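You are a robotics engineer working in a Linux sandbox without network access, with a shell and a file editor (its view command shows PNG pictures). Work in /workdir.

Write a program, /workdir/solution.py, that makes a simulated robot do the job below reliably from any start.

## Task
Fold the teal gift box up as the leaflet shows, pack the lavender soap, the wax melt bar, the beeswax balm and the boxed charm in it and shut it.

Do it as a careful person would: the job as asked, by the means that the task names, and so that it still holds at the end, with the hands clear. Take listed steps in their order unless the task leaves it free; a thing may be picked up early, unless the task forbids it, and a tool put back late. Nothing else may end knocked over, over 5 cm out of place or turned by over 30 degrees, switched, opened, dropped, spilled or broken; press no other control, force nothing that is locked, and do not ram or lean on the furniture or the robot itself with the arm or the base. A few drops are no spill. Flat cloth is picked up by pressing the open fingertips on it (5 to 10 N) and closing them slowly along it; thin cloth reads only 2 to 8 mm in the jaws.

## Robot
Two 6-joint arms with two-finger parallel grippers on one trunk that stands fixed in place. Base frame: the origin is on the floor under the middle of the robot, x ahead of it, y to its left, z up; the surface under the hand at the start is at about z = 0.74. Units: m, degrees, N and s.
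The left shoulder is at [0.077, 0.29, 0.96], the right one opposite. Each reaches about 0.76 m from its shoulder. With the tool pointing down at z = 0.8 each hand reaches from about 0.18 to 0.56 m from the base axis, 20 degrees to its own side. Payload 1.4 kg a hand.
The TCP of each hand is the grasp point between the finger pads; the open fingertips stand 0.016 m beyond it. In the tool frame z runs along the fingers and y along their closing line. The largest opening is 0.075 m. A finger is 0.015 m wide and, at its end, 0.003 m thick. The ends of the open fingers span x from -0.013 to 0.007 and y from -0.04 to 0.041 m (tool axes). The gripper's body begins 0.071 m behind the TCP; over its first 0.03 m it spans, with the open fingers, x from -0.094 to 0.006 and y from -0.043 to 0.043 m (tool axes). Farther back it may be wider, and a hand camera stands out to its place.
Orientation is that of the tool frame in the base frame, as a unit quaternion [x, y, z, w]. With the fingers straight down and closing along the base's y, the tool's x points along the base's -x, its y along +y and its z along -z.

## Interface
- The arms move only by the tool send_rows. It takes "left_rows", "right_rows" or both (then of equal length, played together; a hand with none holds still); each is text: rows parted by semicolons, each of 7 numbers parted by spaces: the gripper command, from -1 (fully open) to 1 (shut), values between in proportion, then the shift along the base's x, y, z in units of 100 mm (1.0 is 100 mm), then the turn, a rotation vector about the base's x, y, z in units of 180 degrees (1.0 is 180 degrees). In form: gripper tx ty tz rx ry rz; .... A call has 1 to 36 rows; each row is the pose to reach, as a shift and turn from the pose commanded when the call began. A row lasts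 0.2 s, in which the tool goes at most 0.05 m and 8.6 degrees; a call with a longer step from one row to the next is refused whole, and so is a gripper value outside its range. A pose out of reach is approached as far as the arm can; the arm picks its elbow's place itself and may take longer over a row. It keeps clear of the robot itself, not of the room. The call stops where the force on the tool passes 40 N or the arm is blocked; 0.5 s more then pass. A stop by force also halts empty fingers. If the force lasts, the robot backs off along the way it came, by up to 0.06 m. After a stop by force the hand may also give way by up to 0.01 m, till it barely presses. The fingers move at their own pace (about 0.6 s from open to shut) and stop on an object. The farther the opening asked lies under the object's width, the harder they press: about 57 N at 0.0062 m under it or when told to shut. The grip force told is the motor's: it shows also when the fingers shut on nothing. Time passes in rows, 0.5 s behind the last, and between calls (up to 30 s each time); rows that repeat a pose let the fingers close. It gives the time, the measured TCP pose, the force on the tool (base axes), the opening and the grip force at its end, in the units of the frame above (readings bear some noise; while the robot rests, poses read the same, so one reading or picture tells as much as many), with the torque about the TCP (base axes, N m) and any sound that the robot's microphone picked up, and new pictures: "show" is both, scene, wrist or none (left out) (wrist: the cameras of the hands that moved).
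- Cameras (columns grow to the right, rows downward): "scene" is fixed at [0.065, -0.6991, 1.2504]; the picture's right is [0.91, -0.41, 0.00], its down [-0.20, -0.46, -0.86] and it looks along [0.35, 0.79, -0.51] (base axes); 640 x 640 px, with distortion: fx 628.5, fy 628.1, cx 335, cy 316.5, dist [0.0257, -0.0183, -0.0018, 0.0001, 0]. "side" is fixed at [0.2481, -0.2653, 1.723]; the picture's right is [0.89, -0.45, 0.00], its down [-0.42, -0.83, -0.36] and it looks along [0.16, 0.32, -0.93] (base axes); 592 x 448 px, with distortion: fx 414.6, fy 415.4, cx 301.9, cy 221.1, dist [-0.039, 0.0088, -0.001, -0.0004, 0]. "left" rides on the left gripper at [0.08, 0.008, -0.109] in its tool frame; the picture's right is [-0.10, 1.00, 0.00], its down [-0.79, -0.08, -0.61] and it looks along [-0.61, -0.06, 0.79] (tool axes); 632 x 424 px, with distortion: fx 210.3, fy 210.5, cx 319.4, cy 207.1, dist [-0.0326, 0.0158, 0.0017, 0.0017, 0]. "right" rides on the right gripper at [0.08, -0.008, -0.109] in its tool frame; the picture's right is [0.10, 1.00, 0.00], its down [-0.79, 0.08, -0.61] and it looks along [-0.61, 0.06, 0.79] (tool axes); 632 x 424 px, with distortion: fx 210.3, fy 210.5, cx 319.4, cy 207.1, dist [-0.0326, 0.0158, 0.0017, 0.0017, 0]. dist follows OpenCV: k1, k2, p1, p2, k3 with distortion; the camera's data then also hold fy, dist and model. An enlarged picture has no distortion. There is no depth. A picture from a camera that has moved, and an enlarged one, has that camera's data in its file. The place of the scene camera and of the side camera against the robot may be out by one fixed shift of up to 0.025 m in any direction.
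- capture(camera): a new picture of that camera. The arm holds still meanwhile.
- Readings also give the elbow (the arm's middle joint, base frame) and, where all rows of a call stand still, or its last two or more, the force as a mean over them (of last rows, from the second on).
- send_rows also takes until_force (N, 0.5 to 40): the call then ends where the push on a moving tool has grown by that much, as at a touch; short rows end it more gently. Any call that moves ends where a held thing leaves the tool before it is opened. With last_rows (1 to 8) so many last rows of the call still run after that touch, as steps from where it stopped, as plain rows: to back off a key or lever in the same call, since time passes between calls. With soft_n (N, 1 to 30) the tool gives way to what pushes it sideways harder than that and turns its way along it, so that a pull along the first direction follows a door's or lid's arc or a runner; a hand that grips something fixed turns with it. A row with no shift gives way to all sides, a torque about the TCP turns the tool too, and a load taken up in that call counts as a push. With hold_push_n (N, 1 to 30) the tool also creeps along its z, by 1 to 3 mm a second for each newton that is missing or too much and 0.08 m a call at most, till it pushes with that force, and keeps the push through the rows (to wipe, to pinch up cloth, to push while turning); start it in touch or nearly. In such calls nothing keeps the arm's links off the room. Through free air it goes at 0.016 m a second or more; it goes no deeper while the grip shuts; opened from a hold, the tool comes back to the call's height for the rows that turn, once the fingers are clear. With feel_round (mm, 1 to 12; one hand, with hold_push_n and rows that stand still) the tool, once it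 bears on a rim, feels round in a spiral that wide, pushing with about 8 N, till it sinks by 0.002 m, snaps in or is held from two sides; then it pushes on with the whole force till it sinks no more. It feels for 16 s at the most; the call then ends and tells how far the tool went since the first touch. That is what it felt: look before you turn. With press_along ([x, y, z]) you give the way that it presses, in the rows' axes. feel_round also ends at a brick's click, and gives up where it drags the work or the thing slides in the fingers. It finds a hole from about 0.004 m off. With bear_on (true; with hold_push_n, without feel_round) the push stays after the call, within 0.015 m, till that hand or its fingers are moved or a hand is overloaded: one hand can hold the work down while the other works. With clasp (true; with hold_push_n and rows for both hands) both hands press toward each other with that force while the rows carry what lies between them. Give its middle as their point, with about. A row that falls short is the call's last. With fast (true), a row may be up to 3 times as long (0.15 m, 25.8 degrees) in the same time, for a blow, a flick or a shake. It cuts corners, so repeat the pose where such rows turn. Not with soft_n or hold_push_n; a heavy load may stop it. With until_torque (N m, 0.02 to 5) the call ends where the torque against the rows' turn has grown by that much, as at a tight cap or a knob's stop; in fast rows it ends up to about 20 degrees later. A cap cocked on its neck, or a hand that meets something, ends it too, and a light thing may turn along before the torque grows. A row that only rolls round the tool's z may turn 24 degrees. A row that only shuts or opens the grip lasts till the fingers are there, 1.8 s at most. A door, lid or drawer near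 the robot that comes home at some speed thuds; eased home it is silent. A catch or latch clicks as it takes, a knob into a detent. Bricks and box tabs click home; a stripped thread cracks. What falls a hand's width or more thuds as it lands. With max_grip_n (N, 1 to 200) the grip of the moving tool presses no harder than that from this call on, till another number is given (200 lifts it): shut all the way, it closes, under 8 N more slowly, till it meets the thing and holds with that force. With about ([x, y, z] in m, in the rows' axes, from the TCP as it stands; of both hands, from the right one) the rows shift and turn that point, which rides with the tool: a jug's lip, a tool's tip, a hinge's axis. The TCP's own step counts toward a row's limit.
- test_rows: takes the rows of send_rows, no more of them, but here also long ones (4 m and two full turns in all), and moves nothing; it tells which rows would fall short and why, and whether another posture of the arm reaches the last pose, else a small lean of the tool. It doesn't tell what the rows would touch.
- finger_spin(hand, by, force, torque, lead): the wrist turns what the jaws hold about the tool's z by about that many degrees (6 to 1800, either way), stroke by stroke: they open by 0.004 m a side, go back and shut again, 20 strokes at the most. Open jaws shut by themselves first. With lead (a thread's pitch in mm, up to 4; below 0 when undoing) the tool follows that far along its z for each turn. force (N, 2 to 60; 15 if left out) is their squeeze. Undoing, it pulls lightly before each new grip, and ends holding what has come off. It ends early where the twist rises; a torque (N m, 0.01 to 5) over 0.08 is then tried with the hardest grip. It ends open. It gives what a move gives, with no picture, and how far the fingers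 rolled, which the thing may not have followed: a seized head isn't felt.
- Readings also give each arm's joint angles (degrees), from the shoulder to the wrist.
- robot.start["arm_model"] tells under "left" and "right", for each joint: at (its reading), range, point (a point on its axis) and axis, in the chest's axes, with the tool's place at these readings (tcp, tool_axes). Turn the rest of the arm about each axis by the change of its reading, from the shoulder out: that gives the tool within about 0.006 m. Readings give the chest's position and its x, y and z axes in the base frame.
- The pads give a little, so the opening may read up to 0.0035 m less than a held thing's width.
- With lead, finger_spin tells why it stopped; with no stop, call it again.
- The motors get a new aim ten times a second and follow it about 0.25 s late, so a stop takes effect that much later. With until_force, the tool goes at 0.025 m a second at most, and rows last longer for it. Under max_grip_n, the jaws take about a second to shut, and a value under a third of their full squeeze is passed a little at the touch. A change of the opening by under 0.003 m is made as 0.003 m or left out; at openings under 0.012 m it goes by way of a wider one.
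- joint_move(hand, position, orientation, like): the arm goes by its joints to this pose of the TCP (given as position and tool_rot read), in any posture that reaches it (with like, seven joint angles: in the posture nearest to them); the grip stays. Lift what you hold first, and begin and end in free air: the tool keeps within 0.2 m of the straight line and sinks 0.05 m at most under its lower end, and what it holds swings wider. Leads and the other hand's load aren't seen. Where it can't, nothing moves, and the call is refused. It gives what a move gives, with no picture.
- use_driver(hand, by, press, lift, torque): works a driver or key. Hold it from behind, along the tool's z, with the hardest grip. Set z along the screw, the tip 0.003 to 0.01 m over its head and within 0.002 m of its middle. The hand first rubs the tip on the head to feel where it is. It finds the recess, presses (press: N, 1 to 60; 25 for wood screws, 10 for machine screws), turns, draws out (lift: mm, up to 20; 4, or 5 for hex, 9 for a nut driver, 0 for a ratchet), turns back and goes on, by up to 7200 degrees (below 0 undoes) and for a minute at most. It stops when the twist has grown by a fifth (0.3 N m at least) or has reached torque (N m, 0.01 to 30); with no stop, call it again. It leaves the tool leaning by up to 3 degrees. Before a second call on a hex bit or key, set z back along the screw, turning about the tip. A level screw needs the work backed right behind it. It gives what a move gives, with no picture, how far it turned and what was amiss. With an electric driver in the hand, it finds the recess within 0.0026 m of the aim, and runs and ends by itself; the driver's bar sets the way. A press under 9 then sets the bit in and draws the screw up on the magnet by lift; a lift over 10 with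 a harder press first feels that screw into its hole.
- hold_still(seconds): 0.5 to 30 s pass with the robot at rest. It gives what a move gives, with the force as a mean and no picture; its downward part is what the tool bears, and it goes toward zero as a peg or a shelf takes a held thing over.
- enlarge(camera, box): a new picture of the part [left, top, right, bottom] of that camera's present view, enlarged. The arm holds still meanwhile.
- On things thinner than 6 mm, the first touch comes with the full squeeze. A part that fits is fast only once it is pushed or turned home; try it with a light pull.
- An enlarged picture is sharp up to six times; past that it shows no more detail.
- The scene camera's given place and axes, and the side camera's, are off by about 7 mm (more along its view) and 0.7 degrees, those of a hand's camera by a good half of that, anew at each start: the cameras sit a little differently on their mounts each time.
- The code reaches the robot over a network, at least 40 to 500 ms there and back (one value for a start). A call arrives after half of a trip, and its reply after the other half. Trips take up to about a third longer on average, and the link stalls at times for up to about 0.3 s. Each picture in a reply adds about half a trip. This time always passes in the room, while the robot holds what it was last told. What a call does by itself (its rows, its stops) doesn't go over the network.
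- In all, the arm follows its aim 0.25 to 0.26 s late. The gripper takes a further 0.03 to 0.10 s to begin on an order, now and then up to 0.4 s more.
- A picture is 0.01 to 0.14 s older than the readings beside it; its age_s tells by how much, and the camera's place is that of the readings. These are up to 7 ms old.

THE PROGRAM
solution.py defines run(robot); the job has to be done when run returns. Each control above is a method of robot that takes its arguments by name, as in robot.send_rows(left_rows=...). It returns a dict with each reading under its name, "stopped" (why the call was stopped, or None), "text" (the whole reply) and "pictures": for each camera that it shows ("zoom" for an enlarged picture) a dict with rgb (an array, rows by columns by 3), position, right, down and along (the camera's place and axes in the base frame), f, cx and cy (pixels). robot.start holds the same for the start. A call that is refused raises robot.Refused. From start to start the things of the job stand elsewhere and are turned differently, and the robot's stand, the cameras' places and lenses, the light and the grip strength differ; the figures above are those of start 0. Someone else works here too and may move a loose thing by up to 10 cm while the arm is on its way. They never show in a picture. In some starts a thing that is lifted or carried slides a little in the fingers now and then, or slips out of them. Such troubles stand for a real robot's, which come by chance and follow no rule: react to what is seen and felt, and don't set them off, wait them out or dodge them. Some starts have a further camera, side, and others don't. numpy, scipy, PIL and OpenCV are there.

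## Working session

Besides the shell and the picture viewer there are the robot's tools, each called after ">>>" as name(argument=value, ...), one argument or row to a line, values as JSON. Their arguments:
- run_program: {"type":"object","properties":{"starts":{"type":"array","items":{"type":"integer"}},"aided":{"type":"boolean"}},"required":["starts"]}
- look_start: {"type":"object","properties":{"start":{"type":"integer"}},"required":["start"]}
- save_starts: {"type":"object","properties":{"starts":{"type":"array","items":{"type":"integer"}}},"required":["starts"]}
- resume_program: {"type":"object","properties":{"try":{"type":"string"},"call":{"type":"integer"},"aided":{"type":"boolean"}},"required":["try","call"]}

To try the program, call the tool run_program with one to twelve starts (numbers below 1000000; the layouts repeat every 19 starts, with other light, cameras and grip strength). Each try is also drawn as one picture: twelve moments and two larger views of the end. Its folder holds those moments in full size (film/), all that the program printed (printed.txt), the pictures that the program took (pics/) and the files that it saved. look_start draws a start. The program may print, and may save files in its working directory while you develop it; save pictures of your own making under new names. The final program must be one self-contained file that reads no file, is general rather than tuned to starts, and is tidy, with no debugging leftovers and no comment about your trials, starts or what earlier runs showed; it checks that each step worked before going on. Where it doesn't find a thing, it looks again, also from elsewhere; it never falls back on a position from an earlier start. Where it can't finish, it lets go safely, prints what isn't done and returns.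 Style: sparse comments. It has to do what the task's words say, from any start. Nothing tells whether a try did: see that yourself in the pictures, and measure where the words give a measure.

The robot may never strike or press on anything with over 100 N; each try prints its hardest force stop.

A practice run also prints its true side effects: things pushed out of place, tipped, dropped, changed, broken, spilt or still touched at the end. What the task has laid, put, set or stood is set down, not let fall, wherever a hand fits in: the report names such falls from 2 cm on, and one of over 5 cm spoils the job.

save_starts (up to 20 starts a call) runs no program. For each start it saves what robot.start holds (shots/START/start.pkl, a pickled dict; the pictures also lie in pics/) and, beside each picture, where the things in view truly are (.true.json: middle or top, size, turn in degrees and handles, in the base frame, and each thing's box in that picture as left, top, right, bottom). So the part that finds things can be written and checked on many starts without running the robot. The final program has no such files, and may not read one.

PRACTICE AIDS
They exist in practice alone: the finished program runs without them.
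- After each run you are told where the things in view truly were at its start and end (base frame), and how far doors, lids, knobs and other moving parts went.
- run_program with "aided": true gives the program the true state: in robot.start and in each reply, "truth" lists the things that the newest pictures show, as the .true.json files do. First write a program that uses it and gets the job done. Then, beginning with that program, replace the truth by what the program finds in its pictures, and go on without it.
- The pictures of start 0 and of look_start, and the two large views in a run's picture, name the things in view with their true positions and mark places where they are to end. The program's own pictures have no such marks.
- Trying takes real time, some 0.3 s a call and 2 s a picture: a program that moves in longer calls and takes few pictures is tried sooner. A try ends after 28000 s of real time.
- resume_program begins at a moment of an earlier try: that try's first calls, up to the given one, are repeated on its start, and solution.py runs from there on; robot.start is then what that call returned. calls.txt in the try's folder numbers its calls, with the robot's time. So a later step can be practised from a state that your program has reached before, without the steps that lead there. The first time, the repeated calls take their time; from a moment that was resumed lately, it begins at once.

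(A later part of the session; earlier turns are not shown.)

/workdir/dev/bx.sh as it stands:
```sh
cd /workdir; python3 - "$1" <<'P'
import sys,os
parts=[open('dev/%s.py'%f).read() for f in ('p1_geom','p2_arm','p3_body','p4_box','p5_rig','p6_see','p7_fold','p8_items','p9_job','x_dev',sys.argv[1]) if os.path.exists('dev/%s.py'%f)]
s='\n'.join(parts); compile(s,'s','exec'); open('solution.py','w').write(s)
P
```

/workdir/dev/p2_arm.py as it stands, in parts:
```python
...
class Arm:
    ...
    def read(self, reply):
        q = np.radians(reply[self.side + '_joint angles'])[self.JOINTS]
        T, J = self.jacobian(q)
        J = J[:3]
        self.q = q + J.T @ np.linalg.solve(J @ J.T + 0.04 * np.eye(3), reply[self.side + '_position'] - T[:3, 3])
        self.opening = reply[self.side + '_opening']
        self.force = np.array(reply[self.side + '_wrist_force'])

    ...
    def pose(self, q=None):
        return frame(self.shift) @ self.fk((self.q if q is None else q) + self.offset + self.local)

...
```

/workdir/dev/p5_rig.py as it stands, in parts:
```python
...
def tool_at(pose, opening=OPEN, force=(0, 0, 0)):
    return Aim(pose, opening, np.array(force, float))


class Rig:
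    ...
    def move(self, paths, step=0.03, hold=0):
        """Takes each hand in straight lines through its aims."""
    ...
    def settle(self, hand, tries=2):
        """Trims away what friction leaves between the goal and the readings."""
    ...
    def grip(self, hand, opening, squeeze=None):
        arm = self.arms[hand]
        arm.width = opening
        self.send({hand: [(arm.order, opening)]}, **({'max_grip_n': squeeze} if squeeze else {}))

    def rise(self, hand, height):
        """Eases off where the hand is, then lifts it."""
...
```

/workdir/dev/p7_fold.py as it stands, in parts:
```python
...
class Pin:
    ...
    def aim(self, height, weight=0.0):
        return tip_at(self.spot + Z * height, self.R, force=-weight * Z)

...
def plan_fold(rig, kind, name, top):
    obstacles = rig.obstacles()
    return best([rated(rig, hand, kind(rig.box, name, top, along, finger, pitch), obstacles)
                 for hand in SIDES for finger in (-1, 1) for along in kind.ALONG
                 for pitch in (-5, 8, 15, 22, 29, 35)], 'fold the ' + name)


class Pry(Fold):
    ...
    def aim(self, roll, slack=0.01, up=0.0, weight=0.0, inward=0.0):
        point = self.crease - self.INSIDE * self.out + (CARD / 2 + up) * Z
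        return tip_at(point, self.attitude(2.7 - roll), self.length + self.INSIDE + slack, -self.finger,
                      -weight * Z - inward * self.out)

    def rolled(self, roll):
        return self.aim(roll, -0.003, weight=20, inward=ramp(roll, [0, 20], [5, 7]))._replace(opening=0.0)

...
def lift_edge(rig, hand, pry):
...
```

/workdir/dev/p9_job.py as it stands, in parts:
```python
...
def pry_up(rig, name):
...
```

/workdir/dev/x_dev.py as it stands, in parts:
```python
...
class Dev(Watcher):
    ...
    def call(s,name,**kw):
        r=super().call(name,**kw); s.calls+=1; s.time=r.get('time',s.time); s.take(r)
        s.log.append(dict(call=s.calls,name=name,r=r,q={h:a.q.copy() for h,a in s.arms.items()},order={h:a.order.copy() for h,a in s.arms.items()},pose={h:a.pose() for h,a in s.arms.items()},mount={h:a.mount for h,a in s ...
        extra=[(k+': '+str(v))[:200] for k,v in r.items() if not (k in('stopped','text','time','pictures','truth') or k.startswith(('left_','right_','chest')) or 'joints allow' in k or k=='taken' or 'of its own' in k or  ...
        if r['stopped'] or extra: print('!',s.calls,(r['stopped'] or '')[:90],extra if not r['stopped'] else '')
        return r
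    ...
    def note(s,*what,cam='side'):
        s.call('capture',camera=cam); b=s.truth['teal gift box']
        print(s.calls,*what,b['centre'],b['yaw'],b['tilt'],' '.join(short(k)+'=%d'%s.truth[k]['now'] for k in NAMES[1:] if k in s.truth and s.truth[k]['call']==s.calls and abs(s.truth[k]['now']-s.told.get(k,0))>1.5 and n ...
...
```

```bash
cd /workdir/dev; cat p7_fold.py
```

```text
Plan = namedtuple('Plan', 'score hand stroke balls ordered', defaults=(None, None, None, None))
SET = 0.56


def level(v):
    return unit(v * [1, 1, 0])


def ramp(x, xs, ys):
    return float(np.interp(x, xs, ys))


def rated(rig, hand, stroke, obstacles):
    """Scores a stroke by its nearness to joint limits and obstacles; 1 is comfortable."""
    arm, aims = rig.arms[hand], stroke.keys()
    joints = rig.joints(hand, aims)
    if joints is None:
        return Plan(-9)
    # The robot keeps its commands, not just its arms, clear of itself; a push is commanded well past the touch.
    orders = [arm.pushing(q, aim.force) for q, aim in zip(joints, aims)]
    balls = np.array([body(arm, q, aim.opening) for q, aim in zip(joints, aims)])
    ordered = np.array([body(arm, q, aim.opening, True) for q, aim in zip(orders, aims)])
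    solid = np.vstack(balls[:, :-2 * len(FINGER)])
    room = min(off_trunk(np.vstack(balls)), off_trunk(np.vstack(ordered)), off_table(solid), apart(solid, obstacles))
    score = min(1, min(map(arm.margin, joints)) / 12, 0.3 + min(map(arm.margin, orders)) / 8, 0.4 + room / 0.025)
    return Plan(score - stroke.cost, hand, stroke, balls, ordered)


def best(plans, what):
    plan = max(plans, key=lambda plan: plan.score, default=Plan(-9))
    if plan.score < -0.3:
        raise Trouble(f'no hand can {what}')
    return plan


class Pin:
    """Shut fingers that hold the card down."""

    def __init__(self, spot, R, weight, cost):
        self.spot, self.R, self.weight, self.cost = spot, R, weight, cost

    def aim(self, height, weight=0.0):
        return tip_at(self.spot + Z * height, self.R, force=-weight * Z)

    def keys(self):
        return [self.aim(0.06), self.aim(0, self.weight)]


def plan_pin(rig, work, spots, weight, box):
    hand, plans = other(work.hand), []
    standing = rig.obstacles(box)
    standing = standing[standing[:, 2] + standing[:, 3] > TABLE + 0.01]
    for rank, spot in enumerate(spots):
        reach = (spot - rig.arms[hand].points[0]) * [1, 1, 0]
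        away, force = level(spot - work.balls[1, -1, :3]), min(weight, 10 / np.linalg.norm(reach))
        for yaw, lean, pitch in itertools.product((0, -45, 45, -90, 90), (10, 20, 30), (-10, 0, 10, 20)):
            R = attitude(heading(reach) + yaw, lean * away - pitch * unit(reach))
            pin = Pin(spot, R, force, 0.05 * rank + abs(yaw) / 1000 + (1 + R[2, 2]) * 1.5)
            plan = rated(rig, hand, pin, standing)
            if plan.score > -0.3:
                ordered = apart(plan.ordered[1], np.vstack(work.ordered))
                room = min(ordered / 0.025, apart(plan.balls[1], np.vstack(work.balls)) / 0.03,
                           0.5 + apart(np.vstack(plan.balls), standing) / 0.015)
                plans.append(plan._replace(score=min(plan.score, room - pin.cost)))
    return best(plans, 'hold the card down')


def make_way(rig, plan):
    hand = other(plan.hand)
    arm = rig.arms[hand]
    if apart(body(arm, arm.q, arm.opening), np.vstack([*plan.balls, *plan.ordered])) < 0.025:
        rig.travel(hand, rest_aim(hand))


def press(rig, plan):
    pin = plan.stroke
    make_way(rig, plan)
    rig.travel(plan.hand, pin.aim(0.06))
    rig.move({plan.hand: [pin.aim(0.008)]})
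    rig.move({plan.hand: [pin.aim(0), pin.aim(0, pin.weight)]}, step=0.008)


def let_up(rig, plan):
    rig.move({plan.hand: [plan.stroke.aim(0), plan.stroke.aim(0.06)]}, step=0.02)


class Fold:
    """A stroke across a crease that lies on the table; finger is the one on the outside."""
    ALONG = 0, -0.02, 0.02

    def __init__(self, box, name, top, along, finger, pitch):
        panel = PANELS[name]
        self.recipe = name, top, along, finger, pitch
        self.out, self.axis = box.way(panel.out), box.way(panel.axis)
        self.crease = carry(box.pose, panel.crease) + along * self.axis
        self.length = {'front wall': 0.0965, 'wall top': 0.0514}.get(name, panel.length)
        self.top, self.finger, self.pitch = top, finger, pitch
        self.cost = abs(along) * 3 + abs(pitch - 8) / 300

    def attitude(self, lean):
        z = -turn(self.axis * np.radians(-lean)) @ Z
        y = self.finger * np.cross(self.axis, z)
        return np.stack([np.cross(y, z), y, z], 1) @ ry(-self.pitch)

    def radial(self, angle):
        return turn(self.axis * np.radians(angle)) @ self.out

    def way(self, angle):
        return self.radial(angle + 90)


def plan_fold(rig, kind, name, top):
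    obstacles = rig.obstacles()
    return best([rated(rig, hand, kind(rig.box, name, top, along, finger, pitch), obstacles)
                 for hand in SIDES for finger in (-1, 1) for along in kind.ALONG
                 for pitch in (-5, 8, 15, 22, 29, 35)], 'fold the ' + name)


class Pry(Fold):
    """The inner finger pins the card, the outer one grips the cut edge, and the hand rolls the panel off the table."""
    INSIDE = 0.013

    def aim(self, roll, slack=0.01, up=0.0, weight=0.0, inward=0.0):
        point = self.crease - self.INSIDE * self.out + (CARD / 2 + up) * Z
        return tip_at(point, self.attitude(2.7 - roll), self.length + self.INSIDE + slack, -self.finger,
                      -weight * Z - inward * self.out)

    def rolled(self, roll):
        return self.aim(roll, -0.003, weight=20, inward=ramp(roll, [0, 20], [5, 7]))._replace(opening=0.0)

    def keys(self):
        return [self.aim(0, up=0.05), self.aim(0, weight=20), self.rolled(self.top), self.aim(self.top / 2, up=0.05)]


def lift_edge(rig, hand, pry):
    rig.move({hand: [pry.aim(0, up=0.008)]})
    rig.settle(hand)
    rig.move({hand: [pry.aim(0), pry.aim(0, weight=20), pry.aim(0, 0.003, weight=20)]}, step=0.005)
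    try:
        rig.grip(hand, 0.0, 10)
        rig.move({hand: [pry.rolled(0)]})
        rig.grip(hand, 0.0, 18)
        for rolls in (np.arange(2, pry.top + 1, 2), [pry.top / 2]):
            if rig.arms[hand].opening > pry.length - 0.008:
                rig.move({hand: [pry.rolled(roll) for roll in rolls]}, hold=len(rolls) // 2)
                rig.note('  rolled', rig.arms[hand].opening, cam=hand)
    finally:
        rig.grip(hand, pry.aim(0).opening)
        rig.rise(hand, 0.05)


class Flip(Fold):
    """The outer finger hooks under a lifted edge and turns the panel over its crease."""
    OPENING = 0.03
    DEPTH = 0.008

    @property
    def radius(self):
        return self.length - self.DEPTH

    def place(self, out, up, force=(0, 0, 0), lean=15):
        point = self.crease + self.out * out + Z * (up - CARD / 2)
        return tip_at(point, self.attitude(lean), self.OPENING, self.finger, force)

    def aim(self, angle, force=0.0, back=0.0):
        lean = ramp(angle, [25, 60], [18, 30])
        point = self.length * self.radial(angle) - self.DEPTH * self.radial(max(angle, 90 - lean))
        push = self.way(angle) - ramp(angle, [10, 30, 60], [1.2, 0.7, 0.15]) * self.radial(angle)
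        push *= force * ramp(angle, [15, 30, 50, 75], [1, 1.35, 1.35, 1])
        return self.place(point @ self.out + back, max(point[2] + CARD / 2, 0.001), push, lean)

    def keys(self):
        return [self.place(self.length + 0.01, 0.06), self.aim(10, back=0.012), self.aim(40, 7), self.aim(90, 6),
                self.aim(self.top, 8), self.place(0.035, 0.07, lean=30)]


def sweep(rig, hand, stroke, start, force, most):
    """Leads a fold on in short steps, pushing harder where the fingertip trails; gives the angle reached."""
    goal = angle = start
    for _ in range(14):
        last, goal = goal, min(max(angle + 22, goal), stroke.top)
        rig.move({hand: [stroke.aim(a, force) for a in np.linspace(last, goal, 4)[1:]]}, step=0.02)
        trail, way = tip_of(stroke.aim(goal), stroke.finger) - rig.tip(hand, stroke.finger), stroke.way(goal)
        lag = trail @ way
        rig.say('  sweep', round(goal), round(force, 1), np.round([lag, trail @ np.cross(way, stroke.axis)], 4) * 1000)
        if np.linalg.norm(trail - max(lag, 0) * way) > 0.022:
            return None
        angle = goal - np.degrees(lag / stroke.radius)
        if goal == stroke.top and lag < 0.0015:
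            break
        force = float(np.clip(force + 0.7 * lag / rig.arms[hand].give(way), 0, most))
    return angle


def turn_over(rig, hand, flip, angle, seconds):
    """Hooks the finger under the lifted edge, overfolds the panel and lets it spring back."""
    rig.move({hand: [flip.aim(angle, back=0.012), flip.aim(angle), flip.aim(angle + 2, 3)]}, step=0.008)
    if sweep(rig, hand, flip, angle + 2, 5, 12) is None:
        rig.rise(hand, 0.05)
        return
    rig.call('hold_still', seconds=seconds)
    rig.move({hand: [flip.aim(flip.top - 20, 2)] + [flip.aim(a) for a in np.arange(flip.top - 40, 55, -20)]
              + [flip.place(0.035, 0.045, lean=30), flip.place(0.035, 0.07, lean=30)]}, step=0.02, hold=2)


def astride(frames, name, place, finger, lean):
    """The tool pose with a standing panel between the fingertips, leaning in the panel's plane."""
    y = finger * frames[name][:3, 2]
    z = turn(np.radians(np.cross(Z, lean))) @ -Z
    z = unit(z - y * (z @ y))
    return frame(carry(frames[name], place) - 0.016 * z, np.stack([np.cross(y, z), y, z], 1))


def toward_shoulder(rig, hand, point):
    return level(rig.arms[hand].points[0] - point)


class Roll(Fold):
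    """The inner finger leads the front up, over the ears and down inside, while the outer one backs the wall."""
    ALONG = 0,

    def lead(self, angle, share=1.0):
        if angle <= 90:
            pivot, radius = self.crease, 0.086
        elif angle <= 180:
            pivot, radius = self.crease + 0.0451 * Z, 0.04
        else:
            pivot, radius = self.crease + 0.0451 * Z - 0.0069 * self.out, 0.033
        point = pivot + radius * self.radial(angle)
        point[2] = max(point[2], TABLE + 0.001)
        lean = ramp(angle, [40, 90, 195, 250], [40, 22, 22, 0])
        spread = ((self.crease - point) @ self.out + 0.002) / np.cos(np.radians(lean))
        opening = ramp(angle, [50, 130], [0, 0.045]) if angle < 180 else spread
        return tip_at(point, self.attitude(lean), opening, -self.finger, share * 0.2 / radius * self.way(angle))

    def under(self, reach):
        return tip_at(self.crease + reach * self.out, self.attitude(40))

    def clamp(self, opening, up=0.0):
        return tip_at(self.crease - 0.0035 * self.out + (0.01 + up) * Z, self.attitude(0), opening)

    def keys(self):
        return [tip_at(self.crease + 0.11 * self.out + 0.06 * Z, self.attitude(20)), self.under(0.11)] \
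            + [self.lead(a) for a in (10, 50, 90, 135, 180, 210, 260)] + [self.clamp(0.03, 0.06)]


def roll_over(rig, hand, roll):
    rig.move({hand: [roll.under(0.11), roll.under(0.092)]}, step=0.008)
    rig.note('under', carry(invert(rig.box.pose), rig.tip(hand, -roll.finger)) * 1000)
    for angles in ([8, 16, 24, 32], [40, 50, 60], [70, 80, 90], [105, 120, 135], [150, 165, 180], [195, 210, 225], [240, 250, 260]):
        rig.move({hand: [roll.lead(a) for a in angles]}, step=0.008)
        rig.note(angles[-1], carry(invert(rig.box.pose), rig.tip(hand, -roll.finger)) * 1000, cam='scene')
    rig.move({hand: [roll.clamp(0.013)]})
    rig.grip(hand, 0.0, 30)
    rig.note('squeezed', rig.arms[hand].opening)
    rig.grip(hand, 0.03)
    rig.move({hand: [roll.clamp(0.03, 0.06)]})
    rig.note('free')


class Tuck:
    """Shut fingertips swing an ear inward round its upright crease, pushing low down at first."""

    def __init__(self, box, name, top, skew, pitch):
        panel = PANELS[name]
        self.recipe = name, top, skew, pitch
        self.flat, self.out = box.way(panel.out), box.way(PANELS[panel.parent].out)
        self.axis = np.cross(self.out, self.flat)
        self.crease = carry(box.pose, panel.crease * [1, 1, 0]) + 0.001 * self.out
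        self.top, self.finger, self.radius = top, 0, 0.036
        self.yaw = heading(turn(self.axis * np.radians(skew)) @ self.flat)
        self.leans = [self.lean(angle, slack, pitch) for angle, slack in ((15, -0.2), (top, 0.4))]
        self.cost = sum(np.linalg.norm(lean) for lean in self.leans) / 150

    def way(self, angle):
        return turn(self.axis * np.radians(angle + 90)) @ self.flat

    def lean(self, angle, slack, pitch):
        """The least lean at which the tip, not the finger's flank, meets the ear."""
        way = self.way(angle)
        for more in range(0, 60, 4):
            lean = pitch - more * way
            flanks = np.array([(x, y, -1) for x in (0, -0.8) for y in (-0.2, 0.2)]) @ attitude(self.yaw, lean).T
            if (flanks @ way / flanks[:, 2]).max() < slack:
                break
        return lean

    def aim(self, angle, force=0.0, up=0.0):
        s = ramp(angle, [25, self.top - 10], [0, 1])
        point = self.crease + self.way(angle - 90) * ramp(angle, [20, 70], [0.044, 0.036])
        return tip_at(point + Z * (up + ramp(angle, [25, 75], [0.013, 0.028])),
                      attitude(self.yaw, (1 - s) * self.leans[0] + s * self.leans[1]), force=force * self.way(angle))

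    def keys(self):
        return [self.aim(-28, up=0.05), self.aim(-28), self.aim(40, 2.5), self.aim(80, 2.5), self.aim(self.top + 15, 3),
                self.aim(40, up=0.045)]


def plan_tuck(rig, box, name, top, hands=SIDES):
    obstacles, spot = rig.obstacles(box), carry(box.pose, PANELS[name].crease)
    return best([rated(rig, hand, Tuck(box, name, top, skew, pitch * toward_shoulder(rig, hand, spot)), obstacles)
                 for hand in hands for skew in range(-120, 50, 15) for pitch in (-10, 0, 12, 24)],
                'fold the ' + name)


def swing_in(rig, hand, tuck, seconds):
    rig.move({hand: [tuck.aim(-28, up=0.05), tuck.aim(-28)]})
    rig.move({hand: [tuck.aim(-10), tuck.aim(5, 1.5)] + [tuck.aim(a, 2.5) for a in (20, 35, 50, 65, 80)]}, step=0.01)
    sweep(rig, hand, tuck, 80, 2, 6)
    rig.call('hold_still', seconds=seconds)
    rig.move({hand: [tuck.aim(a) for a in np.linspace(tuck.top, 40, 5)[1:]] + [tuck.aim(40, up=0.045)]}, step=0.02, hold=2)


class Haul:
    """A standing side wall serves as the handle by which the box slides over the table."""
    OPENING = 0.03

    def __init__(self, boxes, name, along, finger, lean):
        panel = PANELS[name]
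        self.place = panel.crease + along * X + 0.02 * panel.out
        self.boxes, self.name, self.finger, self.lean = boxes, name, finger, lean
        self.cost = np.linalg.norm(lean) / 150 + abs(along - 0.025) * 2

    def aim(self, box, opening=0.0, up=0.0):
        return tool_at(frame(up * Z) @ astride(box.frames(), self.name, self.place, self.finger, self.lean), opening)

    def keys(self):
        return [self.aim(self.boxes[0], self.OPENING, 0.05)] + [self.aim(box) for box in self.boxes[::2]] \
            + [self.aim(self.boxes[-1], self.OPENING, 0.05)]


def slide_path(box, pose, share):
    """Places of the box on its way to the pose, kept from swinging out beyond either end."""
    swing = wrap(heading(pose[:3, 0]) - heading(box.pose[:3, 0]))
    limit = max(box.balls()[:, 0].max(), Box(pose, box.angles).balls()[:, 0].max())
    boxes = []
    for s in np.linspace(0, share, 2 * int(abs(swing * share) / 25) + 3):
        here = frame(box.pose[:3, 3] + s * (pose[:3, 3] - box.pose[:3, 3]), rz(s * swing) @ box.pose[:3, :3])
        here[0, 3] -= max(0, Box(here, box.angles).balls()[:, 0].max() - limit)
        boxes.append(Box(here, box.angles))
    return boxes


def plan_haul(rig, box, pose):
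    walls = [f'{side} side' for side in SIDES if box.angles[f'{side} side'] > 55]
    plans = []
    for share in (1, 0.7, 0.4):
        boxes = slide_path(box, pose, share)
        for hand, name, along, finger, lean in itertools.product(SIDES, walls, (0.025, -0.01), (-1, 1), (0, 15, 30)):
            haul = Haul(boxes, name, along, finger, lean * toward_shoulder(rig, hand, box.pose[:3, 3]))
            haul.cost += (1 - share) * 0.4 + 0.3 * (share < 1)
            plans.append(rated(rig, hand, haul, np.empty((0, 4))))
    return best(plans, 'move the box')


def drag(rig, hand, haul):
    first, last = haul.boxes[0], haul.boxes[-1]
    rig.travel(other(hand), rest_aim(other(hand)))
    rig.travel(hand, haul.aim(first, haul.OPENING, 0.05), hold=2)
    rig.look(hand)
    rig.move({hand: [haul.aim(rig.box, haul.OPENING, 0.05), haul.aim(rig.box, haul.OPENING)]}, step=0.02)
    rig.grip(hand, 0.0, 25)
    rig.say('  grip', rig.arms[hand].opening)
    rig.move({hand: [haul.aim(box) for box in haul.boxes[1:]]}, step=0.02, hold=2)
    rig.grip(hand, haul.OPENING)
    rig.box = last
    rig.move({hand: [haul.aim(last, haul.OPENING, 0.05)]}, step=0.02, hold=2)
    rig.disturb(0.01)
    rig.look(hand)
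```

```bash
cd /workdir/dev; cat p9_job.py x_dev.py e13.py e14.py; cat lg.py; cat v4.py v2.py
```

```text
def survey(rig):
    """Finds the blank, and learns each arm's errors by looking at it from several postures."""
    rig.find_blank()
    for hand in SIDES:
        rig.look(hand)
    rig.move({hand: [rest_aim(hand)] for hand in SIDES})
    for hand, sign in SIGN.items():
        flip, trimmed = np.array([1, sign, 1]), False
        middle = np.clip(rig.box.at(40, 0) * flip, [0.36, 0, 0], [0.43, 0.1, 1])
        for shift, yaw, lean in (([-0.03, 0.12, 0.08], 0, [0, 40, 0]), ([0.1, 0.06, 0.1], -20, [-25, 0, 0]),
                                 ([-0.02, 0.03, 0.1], -70, [0, 0, 0]), ([0, 0.1, 0.1], 50, [0, 0, 0])):
            rig.travel(hand, tool_at(frame((middle + shift) * flip, attitude(yaw * sign, lean * flip))), hold=3)
            trimmed = trimmed or rig.find_fingertips(hand)
            rig.look(hand)
        rig.travel(hand, rest_aim(hand))


def begin(rig, work, pin):
    """Pins the card, and fits the stroke to where the working hand then sees it."""
    press(rig, pin)
    rig.travel(work.hand, work.stroke.keys()[0], hold=2)
    return aimed(rig, work)


def aimed(rig, work, unsure=None):
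    rig.disturb(0.005)
    rig.look(work.hand, unsure)
    return type(work.stroke)(rig.box, *work.stroke.recipe)


def pry_up(rig, name):
    for _ in range(3):
        if rig.box.angles[name] > 7:
            return
        work = plan_fold(rig, Pry, name, 24)
        rig.say('pry', name, work.hand, round(work.score, 2), work.stroke.recipe[2:])
        make_way(rig, work)
        rig.travel(work.hand, work.stroke.keys()[0], hold=2)
        lift_edge(rig, work.hand, aimed(rig, work))
        aimed(rig, work, {name: range(0, 50, 2)})
    raise Trouble(f'the {name} does not lift')


def fold_flat(rig, name, top, spots, seconds=4):
    for _ in range(3):
        pry_up(rig, name)
        work = plan_fold(rig, Flip, name, top)
        pin = plan_pin(rig, work, [rig.box.at(*spot, 3) for spot in spots], 22, rig.box)
        rig.plans(name, work, pin)
        turn_over(rig, work.hand, begin(rig, work, pin), rig.box.angles[name], seconds)
        let_up(rig, pin)
        rig.box = rig.box.bent({name: SET * top})
        aimed(rig, work, {name: range(0, 120, 3)})
        if rig.box.angles[name] > 0.5 * top:
            return
    raise Trouble(f'the {name} does not stay up')


def fold_front(rig):
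    pry_up(rig, 'wall top')
    work = plan_fold(rig, Roll, 'front wall', 90)
    pin = plan_pin(rig, work, [rig.box.at(30, y, 3) for y in (0, 40, -40)], 22, rig.box)
    rig.plans('front', work, pin)
    roll = begin(rig, work, pin)
    rig.checkpoint('pinned')
    roll_over(rig, work.hand, roll)
    let_up(rig, pin)
    rig.box = rig.box.bent(dict.fromkeys(('front wall', 'wall top', 'inner wall'), 90))
    aimed(rig, work, {'front wall': range(0, 120, 3)})


def fold_ear(rig, side, end, top):
    name = f'{side} {end} ear'
    work = plan_tuck(rig, rig.box, name, top, (side,))
    spots = [rig.box.at(25 if end == 'front' else -25, -SIGN[side] * 35, 3), rig.box.at(150, -SIGN[side] * 40, 3)]
    pin = plan_pin(rig, work, spots, 14, rig.box)
    rig.plans(name, work, pin)
    swing_in(rig, work.hand, begin(rig, work, pin), 3)
    let_up(rig, pin)
    rig.box = rig.box.bent({name: 0.7 * top})
    aimed(rig, work, {name: range(0, 120, 3)})


def bring(rig, x, y, yaw):
    goal = frame([x, y, TABLE], rz(yaw))
    for _ in range(4):
        miss = gap(rig.box.pose, goal)
        if np.linalg.norm(miss[:3]) < 0.015 and abs(miss[5]) < 0.08:
            return
        plan = plan_haul(rig, rig.box, goal)
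        rig.say('haul', plan.hand, plan.stroke.name, round(plan.score, 2))
        drag(rig, plan.hand, plan.stroke)

import pickle, time
np.set_printoptions(suppress=True, linewidth=200, precision=2)
class Dev(Watcher):
    told={}
    def __init__(s,robot):
        s.calls=0; s.log=[]; s.truth={}; s.time=0; s.views={h:[] for h in SIDES}; super().__init__(robot); s.take(robot.start)
    def take(s,r):
        if r.get('pictures'):
            for t in r.get('truth',[]): s.truth[t['name'].replace('teal gift box ','')]=t|{'call':s.calls}
    def call(s,name,**kw):
        r=super().call(name,**kw); s.calls+=1; s.time=r.get('time',s.time); s.take(r)
        s.log.append(dict(call=s.calls,name=name,r=r,q={h:a.q.copy() for h,a in s.arms.items()},order={h:a.order.copy() for h,a in s.arms.items()},pose={h:a.pose() for h,a in s.arms.items()},mount={h:a.mount for h,a in s.arms.items()}))
        extra=[(k+': '+str(v))[:200] for k,v in r.items() if not (k in('stopped','text','time','pictures','truth') or k.startswith(('left_','right_','chest')) or 'joints allow' in k or k=='taken' or 'of its own' in k or k==r['stopped'] or k=='stops so far')]
        if r['stopped'] or extra: print('!',s.calls,(r['stopped'] or '')[:90],extra if not r['stopped'] else '')
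        return r
    def checkpoint(s,name):
        pickle.dump(s.__dict__|dict(robot=None,log=[],looks=[],box=(s.box.pose,s.box.angles),arms={h:a.__dict__ for h,a in s.arms.items()}),open(name+'.pkl','wb'))
        print('checkpoint',name,'call',s.calls,'t',s.time)
    @classmethod
    def resume(c,robot,path):
        s=c.__new__(c); s.__dict__.update(pickle.load(open('/workdir/runs/'+path,'rb'))); s.robot=robot; s.box=Box(*s.box)
        for h,d in list(s.arms.items()): s.arms[h]=Arm.__new__(Arm); s.arms[h].__dict__.update(d)
        return s
    @classmethod
    def at(c,robot,run,call):
        k=next(k for k in pickle.load(open(f'/workdir/runs/{run}/looks.pkl','rb')) if k['call']==call)
        s=c.__new__(c); s.__dict__.update(robot=robot,calls=call,log=[],truth=k['truth'],time=0,clutter={},box=Box(*k['box']),covariance=k['cov'],arms={})
        s.__dict__.update(k.get('more',{}))
        for h,d in k['arms'].items(): s.arms[h]=Arm.__new__(Arm); s.arms[h].__dict__.update(d)
        return s
    def save(s): pickle.dump(s.log,open('log.pkl','wb')); pickle.dump(getattr(s,'looks',[]),open('looks.pkl','wb'))
    def true_box(s):
        b=s.truth['teal gift box']; return Box(frame([*b['centre'][:2],TABLE],rz(b['yaw']+90)),{k:t['now'] for k,t in s.truth.items() if 'now' in t})
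    def note(s,*what,cam='side'):
        s.call('capture',camera=cam); b=s.truth['teal gift box']
        print(s.calls,*what,b['centre'],b['yaw'],b['tilt'],' '.join(short(k)+'=%d'%s.truth[k]['now'] for k in NAMES[1:] if k in s.truth and s.truth[k]['call']==s.calls and abs(s.truth[k]['now']-s.told.get(k,0))>1.5 and not s.told.update({k:s.truth[k]['now']})))
    def say(s,*w): print(s.calls,*w)
    def plans(s,name,work,pin): print(name,work.hand,round(work.score,2),work.stroke.recipe[2:],'pin',round(pin.score,2),round(pin.stroke.weight),(carry(invert(s.box.pose),pin.stroke.spot)*1000).round()[:2],pin.stroke.R[:,2])
    def look(s,hand,unsure=None,view=None):
        view=view or s.view(hand); s.looks=getattr(s,'looks',[])
        s.looks.append(dict(call=s.calls,hand=hand,unsure=unsure,box=(s.box.pose,s.box.angles),cov=s.covariance.copy(),arms={h:copy.deepcopy(a.__dict__) for h,a in s.arms.items()},truth=copy.deepcopy(s.truth)))
        fit=super().look(hand,unsure,view); t=s.truth.get('teal gift box'); e=''
        if t and t['call']==s.calls: e=np.r_[(s.box.pose[:2,3]-t['centre'][:2])*1000,wrap(heading(s.box.pose[:3,0])-90-t['yaw'])].round().astype(int)
        tr=lambda k:'/%.0f'%s.truth[k]['now'] if k in s.truth and s.truth[k]['call']==s.calls else ''
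        bad=[k for k in NAMES[1:] if k in (unsure or {}) or tr(k) and abs(s.truth[k]['now']-s.box.angles[k])>4]
        print(s.calls,' look',hand[0],'%d/%d'%support(fit.view,s.box),e,' '.join('%s=%.0f%s~%.0f'%(short(k),s.box.angles[k],tr(k),fit.spread(k)) for k in bad))
        return fit
    def items(s):
        s.call('capture',camera='side'); s.clutter={k:np.array([[*t['centre'][:2],0.735,0.035]]) for k,t in s.truth.items() if k in ITEMS}
short=lambda k:''.join(w[0] for w in k.split())+k[-1]
ITEMS=('lavender soap','wax melt bar','beeswax balm','boxed charm')
def do_park(g,name,to):
    t=g.truth[name]; h='left' if to[1]>0 else 'right'; p=np.array([*t['centre'][:2],TABLE+0.02]); g.clutter.pop(name,0)
    n=toward_shoulder(g,h,p); yaw=heading(-n)
    if 'balm' not in name: yaw+=wrap(t['yaw']+(0 if t['size'][0]>t['size'][1] else 90)-yaw,180)
    R=next(R for R in (attitude(yaw,k*n) for k in (0,10,20,30,40)) if g.joints(h,[tool_at(frame(p+z*Z,R)) for z in (0,0.07)]))
    q=np.array([*to,p[2]+0.001]); A=lambda p,z,o:tool_at(frame(p+z*Z,R),o)
    g.travel(h,A(p,0.06,OPEN)); g.move({h:[A(p,0,OPEN)]},step=0.02); g.grip(h,0,12); print(name,g.arms[h].opening)
    g.move({h:[A(p,0.04,0),A(q,0.04,0),A(q,0.01,0),A(q,0,0)]},hold=1); g.grip(h,OPEN); g.move({h:[A(q,0.06,OPEN)]})
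def run(robot):
    g=Dev(robot)
    try:
        survey(g); g.items(); g.checkpoint('cal')
        do_park(g,'boxed charm',(0.45,-0.42)); do_park(g,'beeswax balm',(0.33,-0.42)); g.travel('right',rest_aim('right')); g.items()
        fold_flat(g,'left side',135,[(0,-15),(0,-35)]); bring(g,0.375,0,0)
        fold_flat(g,'right side',135,[(0,15),(0,35)]); g.checkpoint('sides')
        for sd in SIDES: fold_ear(g,sd,'back',118); fold_ear(g,sd,'front',105)
        g.checkpoint('ears')
        for sd in SIDES: fold_flat(g,sd+' lid wing',165,[(195,-SIGN[sd]*y) for y in (5,20,35)])
        g.checkpoint('wings')
        bring(g,0.39,0.0,-90); g.checkpoint('B')
    finally: g.save()

def run(robot):
    g=Dev.resume(robot,'039_start11/B.pkl')
    try:
        fold_front(g); g.checkpoint('front')
    finally: g.save()
import pickle,sys,numpy as np
np.set_printoptions(suppress=True,precision=1,linewidth=220)
L=pickle.load(open(f'/workdir/runs/{sys.argv[1]}/log.pkl','rb')); a,b=int(sys.argv[2]),int(sys.argv[3])
for l in L:
    r=l['r']
    if a<=l['call']<=b and 'left_position' in r and l['name'] not in('capture','enlarge'):
        for h in sys.argv[4:]: print(l['call'],r['time'],h[0],l['pose'][h][:3,3]*1000,np.degrees(l['q'][h]).round(0),np.degrees(l['order'][h]-l['q'][h]),r[h+'_wrist_force'],r[h+'_opening'])
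exec(open('/workdir/dev/v0.py').read())
import sys
ims=[]; want=[int(a) for a in sys.argv[2:]]
for k,g,r in replay(sys.argv[1]):
    if k['call'] in want:
        print(k['call'],[x for x in r if x.startswith('left')][:3])
        try: f=g.look(k['hand'],k['unsure']); v=f.view
        except Trouble: v=g.view(k['hand']); print('lost')
        print({n:round(a) for n,a in g.box.angles.items() if a},np.degrees(g.arms[k['hand']].local)); ims.append(draw(v,g.box,2 if len(want)<3 else 1))
sheet(ims,1 if len(want)<3 else 2)
exec(open('/workdir/dev/v0.py').read())
import json
def load(k):
    st=pickle.load(open(f'/workdir/shots/{k}/start.pkl','rb')); T={}
    for f in glob.glob(f'/workdir/shots/{k}/pics/*.true.json'):
        d=json.load(open(f)); d=d if isinstance(d,list) else d['things']
        for t in d: T[t['name']]=t
    class R:
        start=st
        def capture(s,camera): return dict(stopped=None,pictures={camera:st['pictures'][camera]})
    return Dev(R()),T
if __name__=='__main__':
  ims=[]
  for k in range(19):
    g,T=load(k); t=time.time(); vs=[g.view(h) for h in SIDES]; g.box=locate(vs,Box(frame([0.42,0.03,TABLE])),0.18,180); dt=time.time()-t
    b=T['teal gift box']; err=lambda:np.r_[(g.box.pose[:2,3]-b['centre'][:2])*1000,wrap(heading(g.box.pose[:3,0])-90-b['yaw'])].round(0)
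    e0=err(); out=[]
    for h,v in zip(SIDES,vs):
        try: g.look(h,view=v); out.append(np.round(support(v,g.box)))
        except Trouble: out.append(('lost',np.round(support(v,g.box))))
    tl=[np.percentile(v.teal[v.teal>0.16],[20,80]).round(2) for v in vs]
    print(k,'%.1f'%dt,e0,err(),*out,*tl); ims.append(cv2.resize(draw(vs[0],g.box,1),None,fx=.5,fy=.5,interpolation=cv2.INTER_AREA))
  sheet(ims,4)
```

```bash
cd /workdir; ls; ls start0/pics; ls runs | tail -8; ls runs/040_start11 runs/040_start11/pics | head -50; cat runs/040_start11/printed.txt | tail -30
```

```text
dev
pics
runs
shots
solution.py
start0
000_left.json
000_left.png
000_right.json
000_right.png
000_scene.json
000_scene.png
000_side.json
000_side.png
034_start11
034_start6
035_start11
036_start11
037_start11
038_start11
039_start11
040_start11
runs/040_start11:
calls.txt
film
film.png
log.pkl
looks.pkl
pics
printed.txt
solution.py

runs/040_start11/pics:
285_left.json
285_left.png
287_left.json
287_left.png
297_left.json
297_left.png
300_left.json
300_left.png
302_left.json
302_left.png
312_left.json
312_left.png
314_left.json
314_left.png
317_left.json
317_left.png
319_left.json
319_left.png
329_left.json
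329_left.png
331_left.json
331_left.png
334_left.json
334_left.png
242 pry wall top left 1.0 (0, 1, 8)
244  look l 165/174 [-2  2  0] 
253   rolled 0.0 [0.391, 0.006, 0.742] -179.0 0 lse=79 lfer=75 lber=87 rse=75 rfer=76 rber=82
256  look l 114/121 [-3  1 -1] wtp=0/1~2
256 pry wall top left 1.0 (0, 1, 8)
258  look l 168/177 [-1  2 -1] 
267   rolled 0.0496 [0.391, 0.005, 0.742] -179.0 0 wtp=12 iwl=16 lse=81 lfer=71 rlwg=100
269   rolled 0.0452 [0.391, -0.001, 0.742] -179.0 0 wtp=2 iwl=11
272  look l 100/107 [-2  1 -1] wtp=2/0~2
272 pry wall top left 1.0 (0, 1, 8)
274  look l 165/176 [-2  1 -1] 
283   rolled 0.051 [0.387, -0.026, 0.742] 178.0 0 wtp=12 iwl=20
285   rolled 0.0452 [0.387, -0.031, 0.742] 178.0 0 wtp=2 iwl=15
288  look l 130/136 [-3  0  0] wtp=5/0~2 iwl=0/6~0
Traceback (most recent call last):
  File "solution.py", line 1391, in run
    fold_front(g); g.checkpoint('front')
    ~~~~~~~~~~^^^
  File "solution.py", line 1292, in fold_front
    pry_up(rig, 'wall top')
    ~~~~~~^^^^^^^^^^^^^^^^^
  File "solution.py", line 1273, in pry_up
    raise Trouble(f'the {name} does not lift')
<run_path>.Trouble: the wall top does not lift
```

View /workdir/start0/pics/000_scene.png

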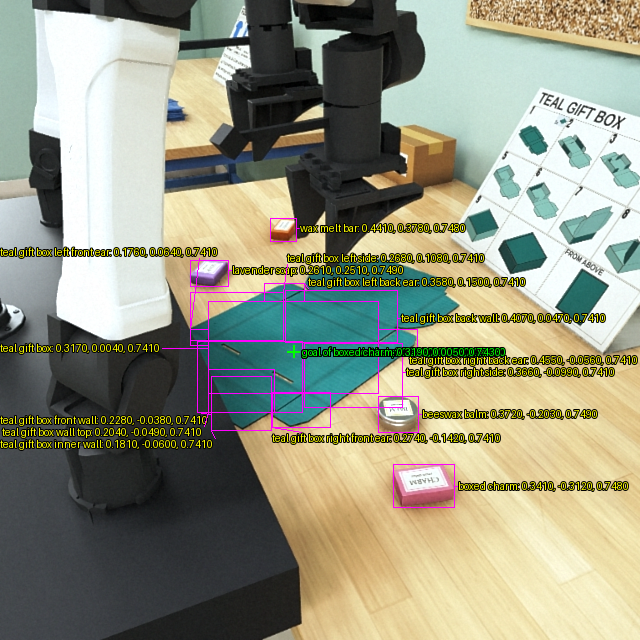

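```bash
cd /workdir; python3 dev/lg.py 040_start11 244 287 left
```

```text
245 444.4 l [380.6 154.3 762.4] [ 22.  38. 107.  31.  90.  21.] [-0.4  0.8  0.4 -1.9 -0.   0.6] [-0.9, -1.2, -0.2] 0.0745
246 445.6 l [390.5 151.3 764.3] [ 22.  38. 106.  29.  90.  21.] [-0.4 -1.2 -0.4 -0.9  0.4  0.6] [-0.6, 0.8, -1.1] 0.0745
247 446.8 l [390.3 151.8 764.4] [ 22.  38. 106.  29.  90.  21.] [-0.4 -1.4  0.7  0.6  0.3  0.4] [3.1, -1.0, -1.9] 0.0745
248 449.2 l [387.  151.5 756.4] [ 22.  39. 106.  29.  90.  21.] [ 0.5  5.7  2.1 -2.1  2.2  0.6] [-2.8, 4.1, 24.2] 0.0673
249 454.8 l [387.  150.4 756.4] [ 22.  39. 106.  29.  90.  22.] [ 0.4  5.6  2.3 -2.2  2.4  0.5] [-1.3, 2.5, 22.5] 0.0615
250 455.6 l [386.7 148.4 756.6] [ 22.  39. 106.  29.  90.  22.] [ 1.9  5.5  1.4 -4.4 -1.4  2. ] [-1.8, 8.8, 22.5] 0.0615
251 456.9 l [386.6 148.1 756.6] [ 22.  39. 106.  29.  90.  22.] [ 1.9  5.5  1.4 -4.4 -1.3  2. ] [-3.2, 7.9, 22.9] 0.0615
252 461.5 l [387.8 110.6 757.9] [ 34.  50.  87.  48. 107.  33.] [ 0.8  4.6  0.8 -8.8 -4.3  2.8] [-3.0, 4.4, 15.9] 0.0
254 463.0 l [387.  140.5 771.1] [ 33.  49.  87.  53. 112.  32.] [  2.    5.2   1.1 -13.8  -9.9   3.9] [-0.9, 10.1, 21.7] 0.0731
255 465.8 l [389.5 142.3 823.4] [ 32.  43.  84.  61. 113.  32.] [ 0.3 -0.9 -0.7  0.7 -0.3  0.5] [-0.5, 1.8, -1.6] 0.0748
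257 468.3 l [387.4 155.2 805. ] [ 22.  32. 104.  37.  90.  20.] [-0.3 -1.3  0.4 -0.5 -0.7 -0.7] [3.4, -1.3, -1.2] 0.0748
259 469.6 l [381.3 157.8 762.3] [ 21.  38. 107.  30.  90.  20.] [-0.4  0.9  0.2 -1.7 -0.1 -0.2] [0.0, -1.1, 0.2] 0.0748
260 470.8 l [392.4 153.9 763.9] [ 21.  38. 106.  29.  90.  20.] [-0.3 -1.2 -0.6 -0.4 -0.1 -0.1] [0.4, -0.3, -1.4] 0.0748
261 472.0 l [392.  154.2 764.1] [ 21.  38. 106.  29.  90.  20.] [-0.3 -1.4 -0.6  1.  -0.1 -0.2] [0.6, -0.7, -0.9] 0.0748
262 474.4 l [389.9 154.6 756.8] [ 22.  39. 106.  28.  90.  20.] [ 0.5  6.   1.8 -1.3  1.5  0.8] [-2.7, 2.8, 22.4] 0.0696
263 480.0 l [389.9 153.6 756.9] [ 22.  39. 106.  29.  90.  21.] [ 0.5  5.8  2.1 -1.7  1.7  0.6] [-2.7, 3.3, 21.7] 0.0626
264 481.0 l [389.5 151.  757.1] [ 22.  39. 105.  29.  90.  21.] [ 1.9  5.5  1.6 -4.2 -1.9  2.1] [-2.5, 8.0, 22.0] 0.0626
265 482.3 l [389.5 150.9 757.1] [ 22.  39. 105.  29.  90.  21.] [ 1.9  5.5  1.6 -4.2 -1.8  2.2] [-1.8, 7.5, 22.0] 0.0623
266 486.7 l [390.1 140.5 766.6] [ 32.  49.  88.  50. 111.  30.] [  2.3   5.2   0.5 -11.6  -8.7   4.6] [-0.4, 9.9, 19.3] 0.0496
268 488.2 l [389.3 143.6 762.5] [ 28.  42.  99.  38. 101.  25.] [ 1.1  3.5  1.8 -7.9 -7.2  1.6] [0.7, 5.7, 17.8] 0.0452
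270 489.3 l [395.5 132.  762.5] [28. 42. 99. 35. 98. 25.] [ 1.2  3.9  1.5 -5.1 -4.5  1.8] [-0.1, 5.3, 14.9] 0.0737
271 491.9 l [398.2 132.6 814. ] [27. 36. 95. 44. 98. 25.] [ 0.1 -1.2 -0.3  0.4 -0.2 -0.1] [0.2, -0.3, -1.0] 0.0742
273 494.2 l [391.6 120.9 805.1] [26. 35. 99. 40. 90. 22.] [-0.3 -1.6  0.9 -0.8 -0.6 -0.6] [3.0, -1.8, -0.3] 0.0742
275 495.5 l [385.  123.9 762.5] [ 26.  40. 102.  33.  90.  22.] [-0.4  0.7  0.6 -1.9 -0.2  0.2] [0.1, -0.3, 0.3] 0.0742
276 496.7 l [391.9 121.2 762.8] [ 26.  40. 101.  31.  90.  22.] [-0.4 -1.3 -0.7 -0.7 -0.1  0.3] [-1.2, 0.3, -0.9] 0.0742
277 497.9 l [391.3 121.7 763.3] [ 26.  40. 101.  32.  90.  23.] [-0.3 -1.6 -0.7  0.5 -0.1  0.3] [-0.3, -0.9, -1.5] 0.0742
278 500.3 l [390.8 121.1 756.7] [ 26.  42. 101.  31.  91.  22.] [ 0.5  6.1  2.1 -1.7  1.6  0.9] [-1.6, 3.7, 22.7] 0.0684
279 505.9 l [391.2 120.4 756.7] [ 26.  42. 101.  31.  90.  23.] [ 0.5  6.   2.2 -1.7  1.9  0.7] [-0.5, 2.4, 22.0] 0.0615
280 506.7 l [390.6 118.2 756.9] [ 26.  42. 101.  31.  90.  23.] [ 2.   5.8  1.4 -4.3 -1.7  2.3] [-2.0, 9.2, 22.1] 0.0615
281 507.5 l [390.5 117.9 756.9] [ 26.  42. 101.  31.  90.  23.] [ 1.9  5.8  1.4 -4.3 -1.7  2.2] [0.1, 8.9, 21.9] 0.0615
282 511.8 l [391.2 107.4 767.1] [ 36.  52.  80.  55. 111.  32.] [  2.4   5.4   0.7 -12.4  -8.3   4.7] [-0.3, 9.3, 19.4] 0.051
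284 513.2 l [391.1 112.1 763. ] [ 32.  45.  92.  41. 102.  28.] [ 1.   3.7  2.  -8.7 -8.   1.5] [0.9, 5.3, 17.7] 0.0452
286 514.3 l [396.6  88.7 761.1] [32. 45. 93. 37. 97. 28.] [ 0.9  3.9  1.6 -4.2 -2.5  1.5] [1.3, 4.4, 14.5] 0.0734
287 516.9 l [397.8  87.4 813.2] [32. 39. 90. 46. 97. 27.] [ 0.2 -1.  -0.5  0.6 -0.6  0.7] [-0.2, 0.6, -1.2] 0.0742
```

View /workdir/runs/040_start11/pics/317_left.png

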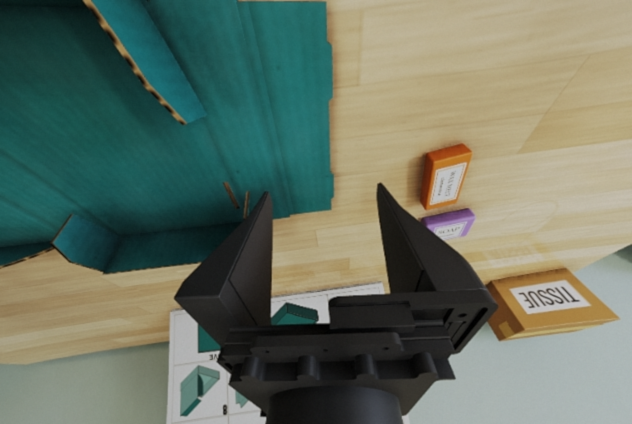

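```bash
cd /workdir/dev; python3 - <<'P'
s=open('p7_fold.py').read()
s=s.replace("{'front wall': 0.0965, 'wall top': 0.0514}","{'front wall': 0.0965, 'inner wall': 0.0445}")
old=s[s.index("def lift_edge"):s.index("class Flip")]
new='''def lift_edge(rig, hand, pry):
    arm = rig.arms[hand]
    rig.move({hand: [pry.aim(0, up=0.008)]})
    rig.settle(hand)
    rig.move({hand: [pry.aim(0), pry.aim(0, weight=20), pry.aim(0, 0.003, weight=20)]}, step=0.005)
    try:
        rig.grip(hand, 0.0, 10)
        rig.move({hand: [pry.rolled(0)]})
        rig.grip(hand, 0.0, 18)
        for rolls in np.array_split(np.arange(2, pry.top + 1, 2), 2):
            if arm.opening < pry.length - 0.008:
                return
            rig.move({hand: [pry.rolled(roll) for roll in rolls]})
            rig.note('  rolled', arm.opening, cam=hand)
        rig.call('hold_still', seconds=2)
        rig.move({hand: [pry.rolled(pry.top / 2)]})
    finally:
        rig.move({hand: [tool_at(arm.pose(), 0.0, -5 * Z)]})
        rig.grip(hand, max(arm.opening, pry.length) + 0.012)
        rig.rise(hand, 0.05)


'''
s=s.replace(old,new)
open('p7_fold.py','w').write(s)
s=open('p9_job.py').read()
s=s.replace("def pry_up(rig, name):","def pry_up(rig, name, top=24):").replace("plan_fold(rig, Pry, name, 24)","plan_fold(rig, Pry, name, top)")
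s=s.replace("pry_up(rig, 'wall top')","pry_up(rig, 'inner wall', 32)")
open('p9_job.py','w').write(s)
P
sh bx.sh e14 2>/dev/null || sh /workdir/dev/bx.sh e14
```

```text
(no output)
```

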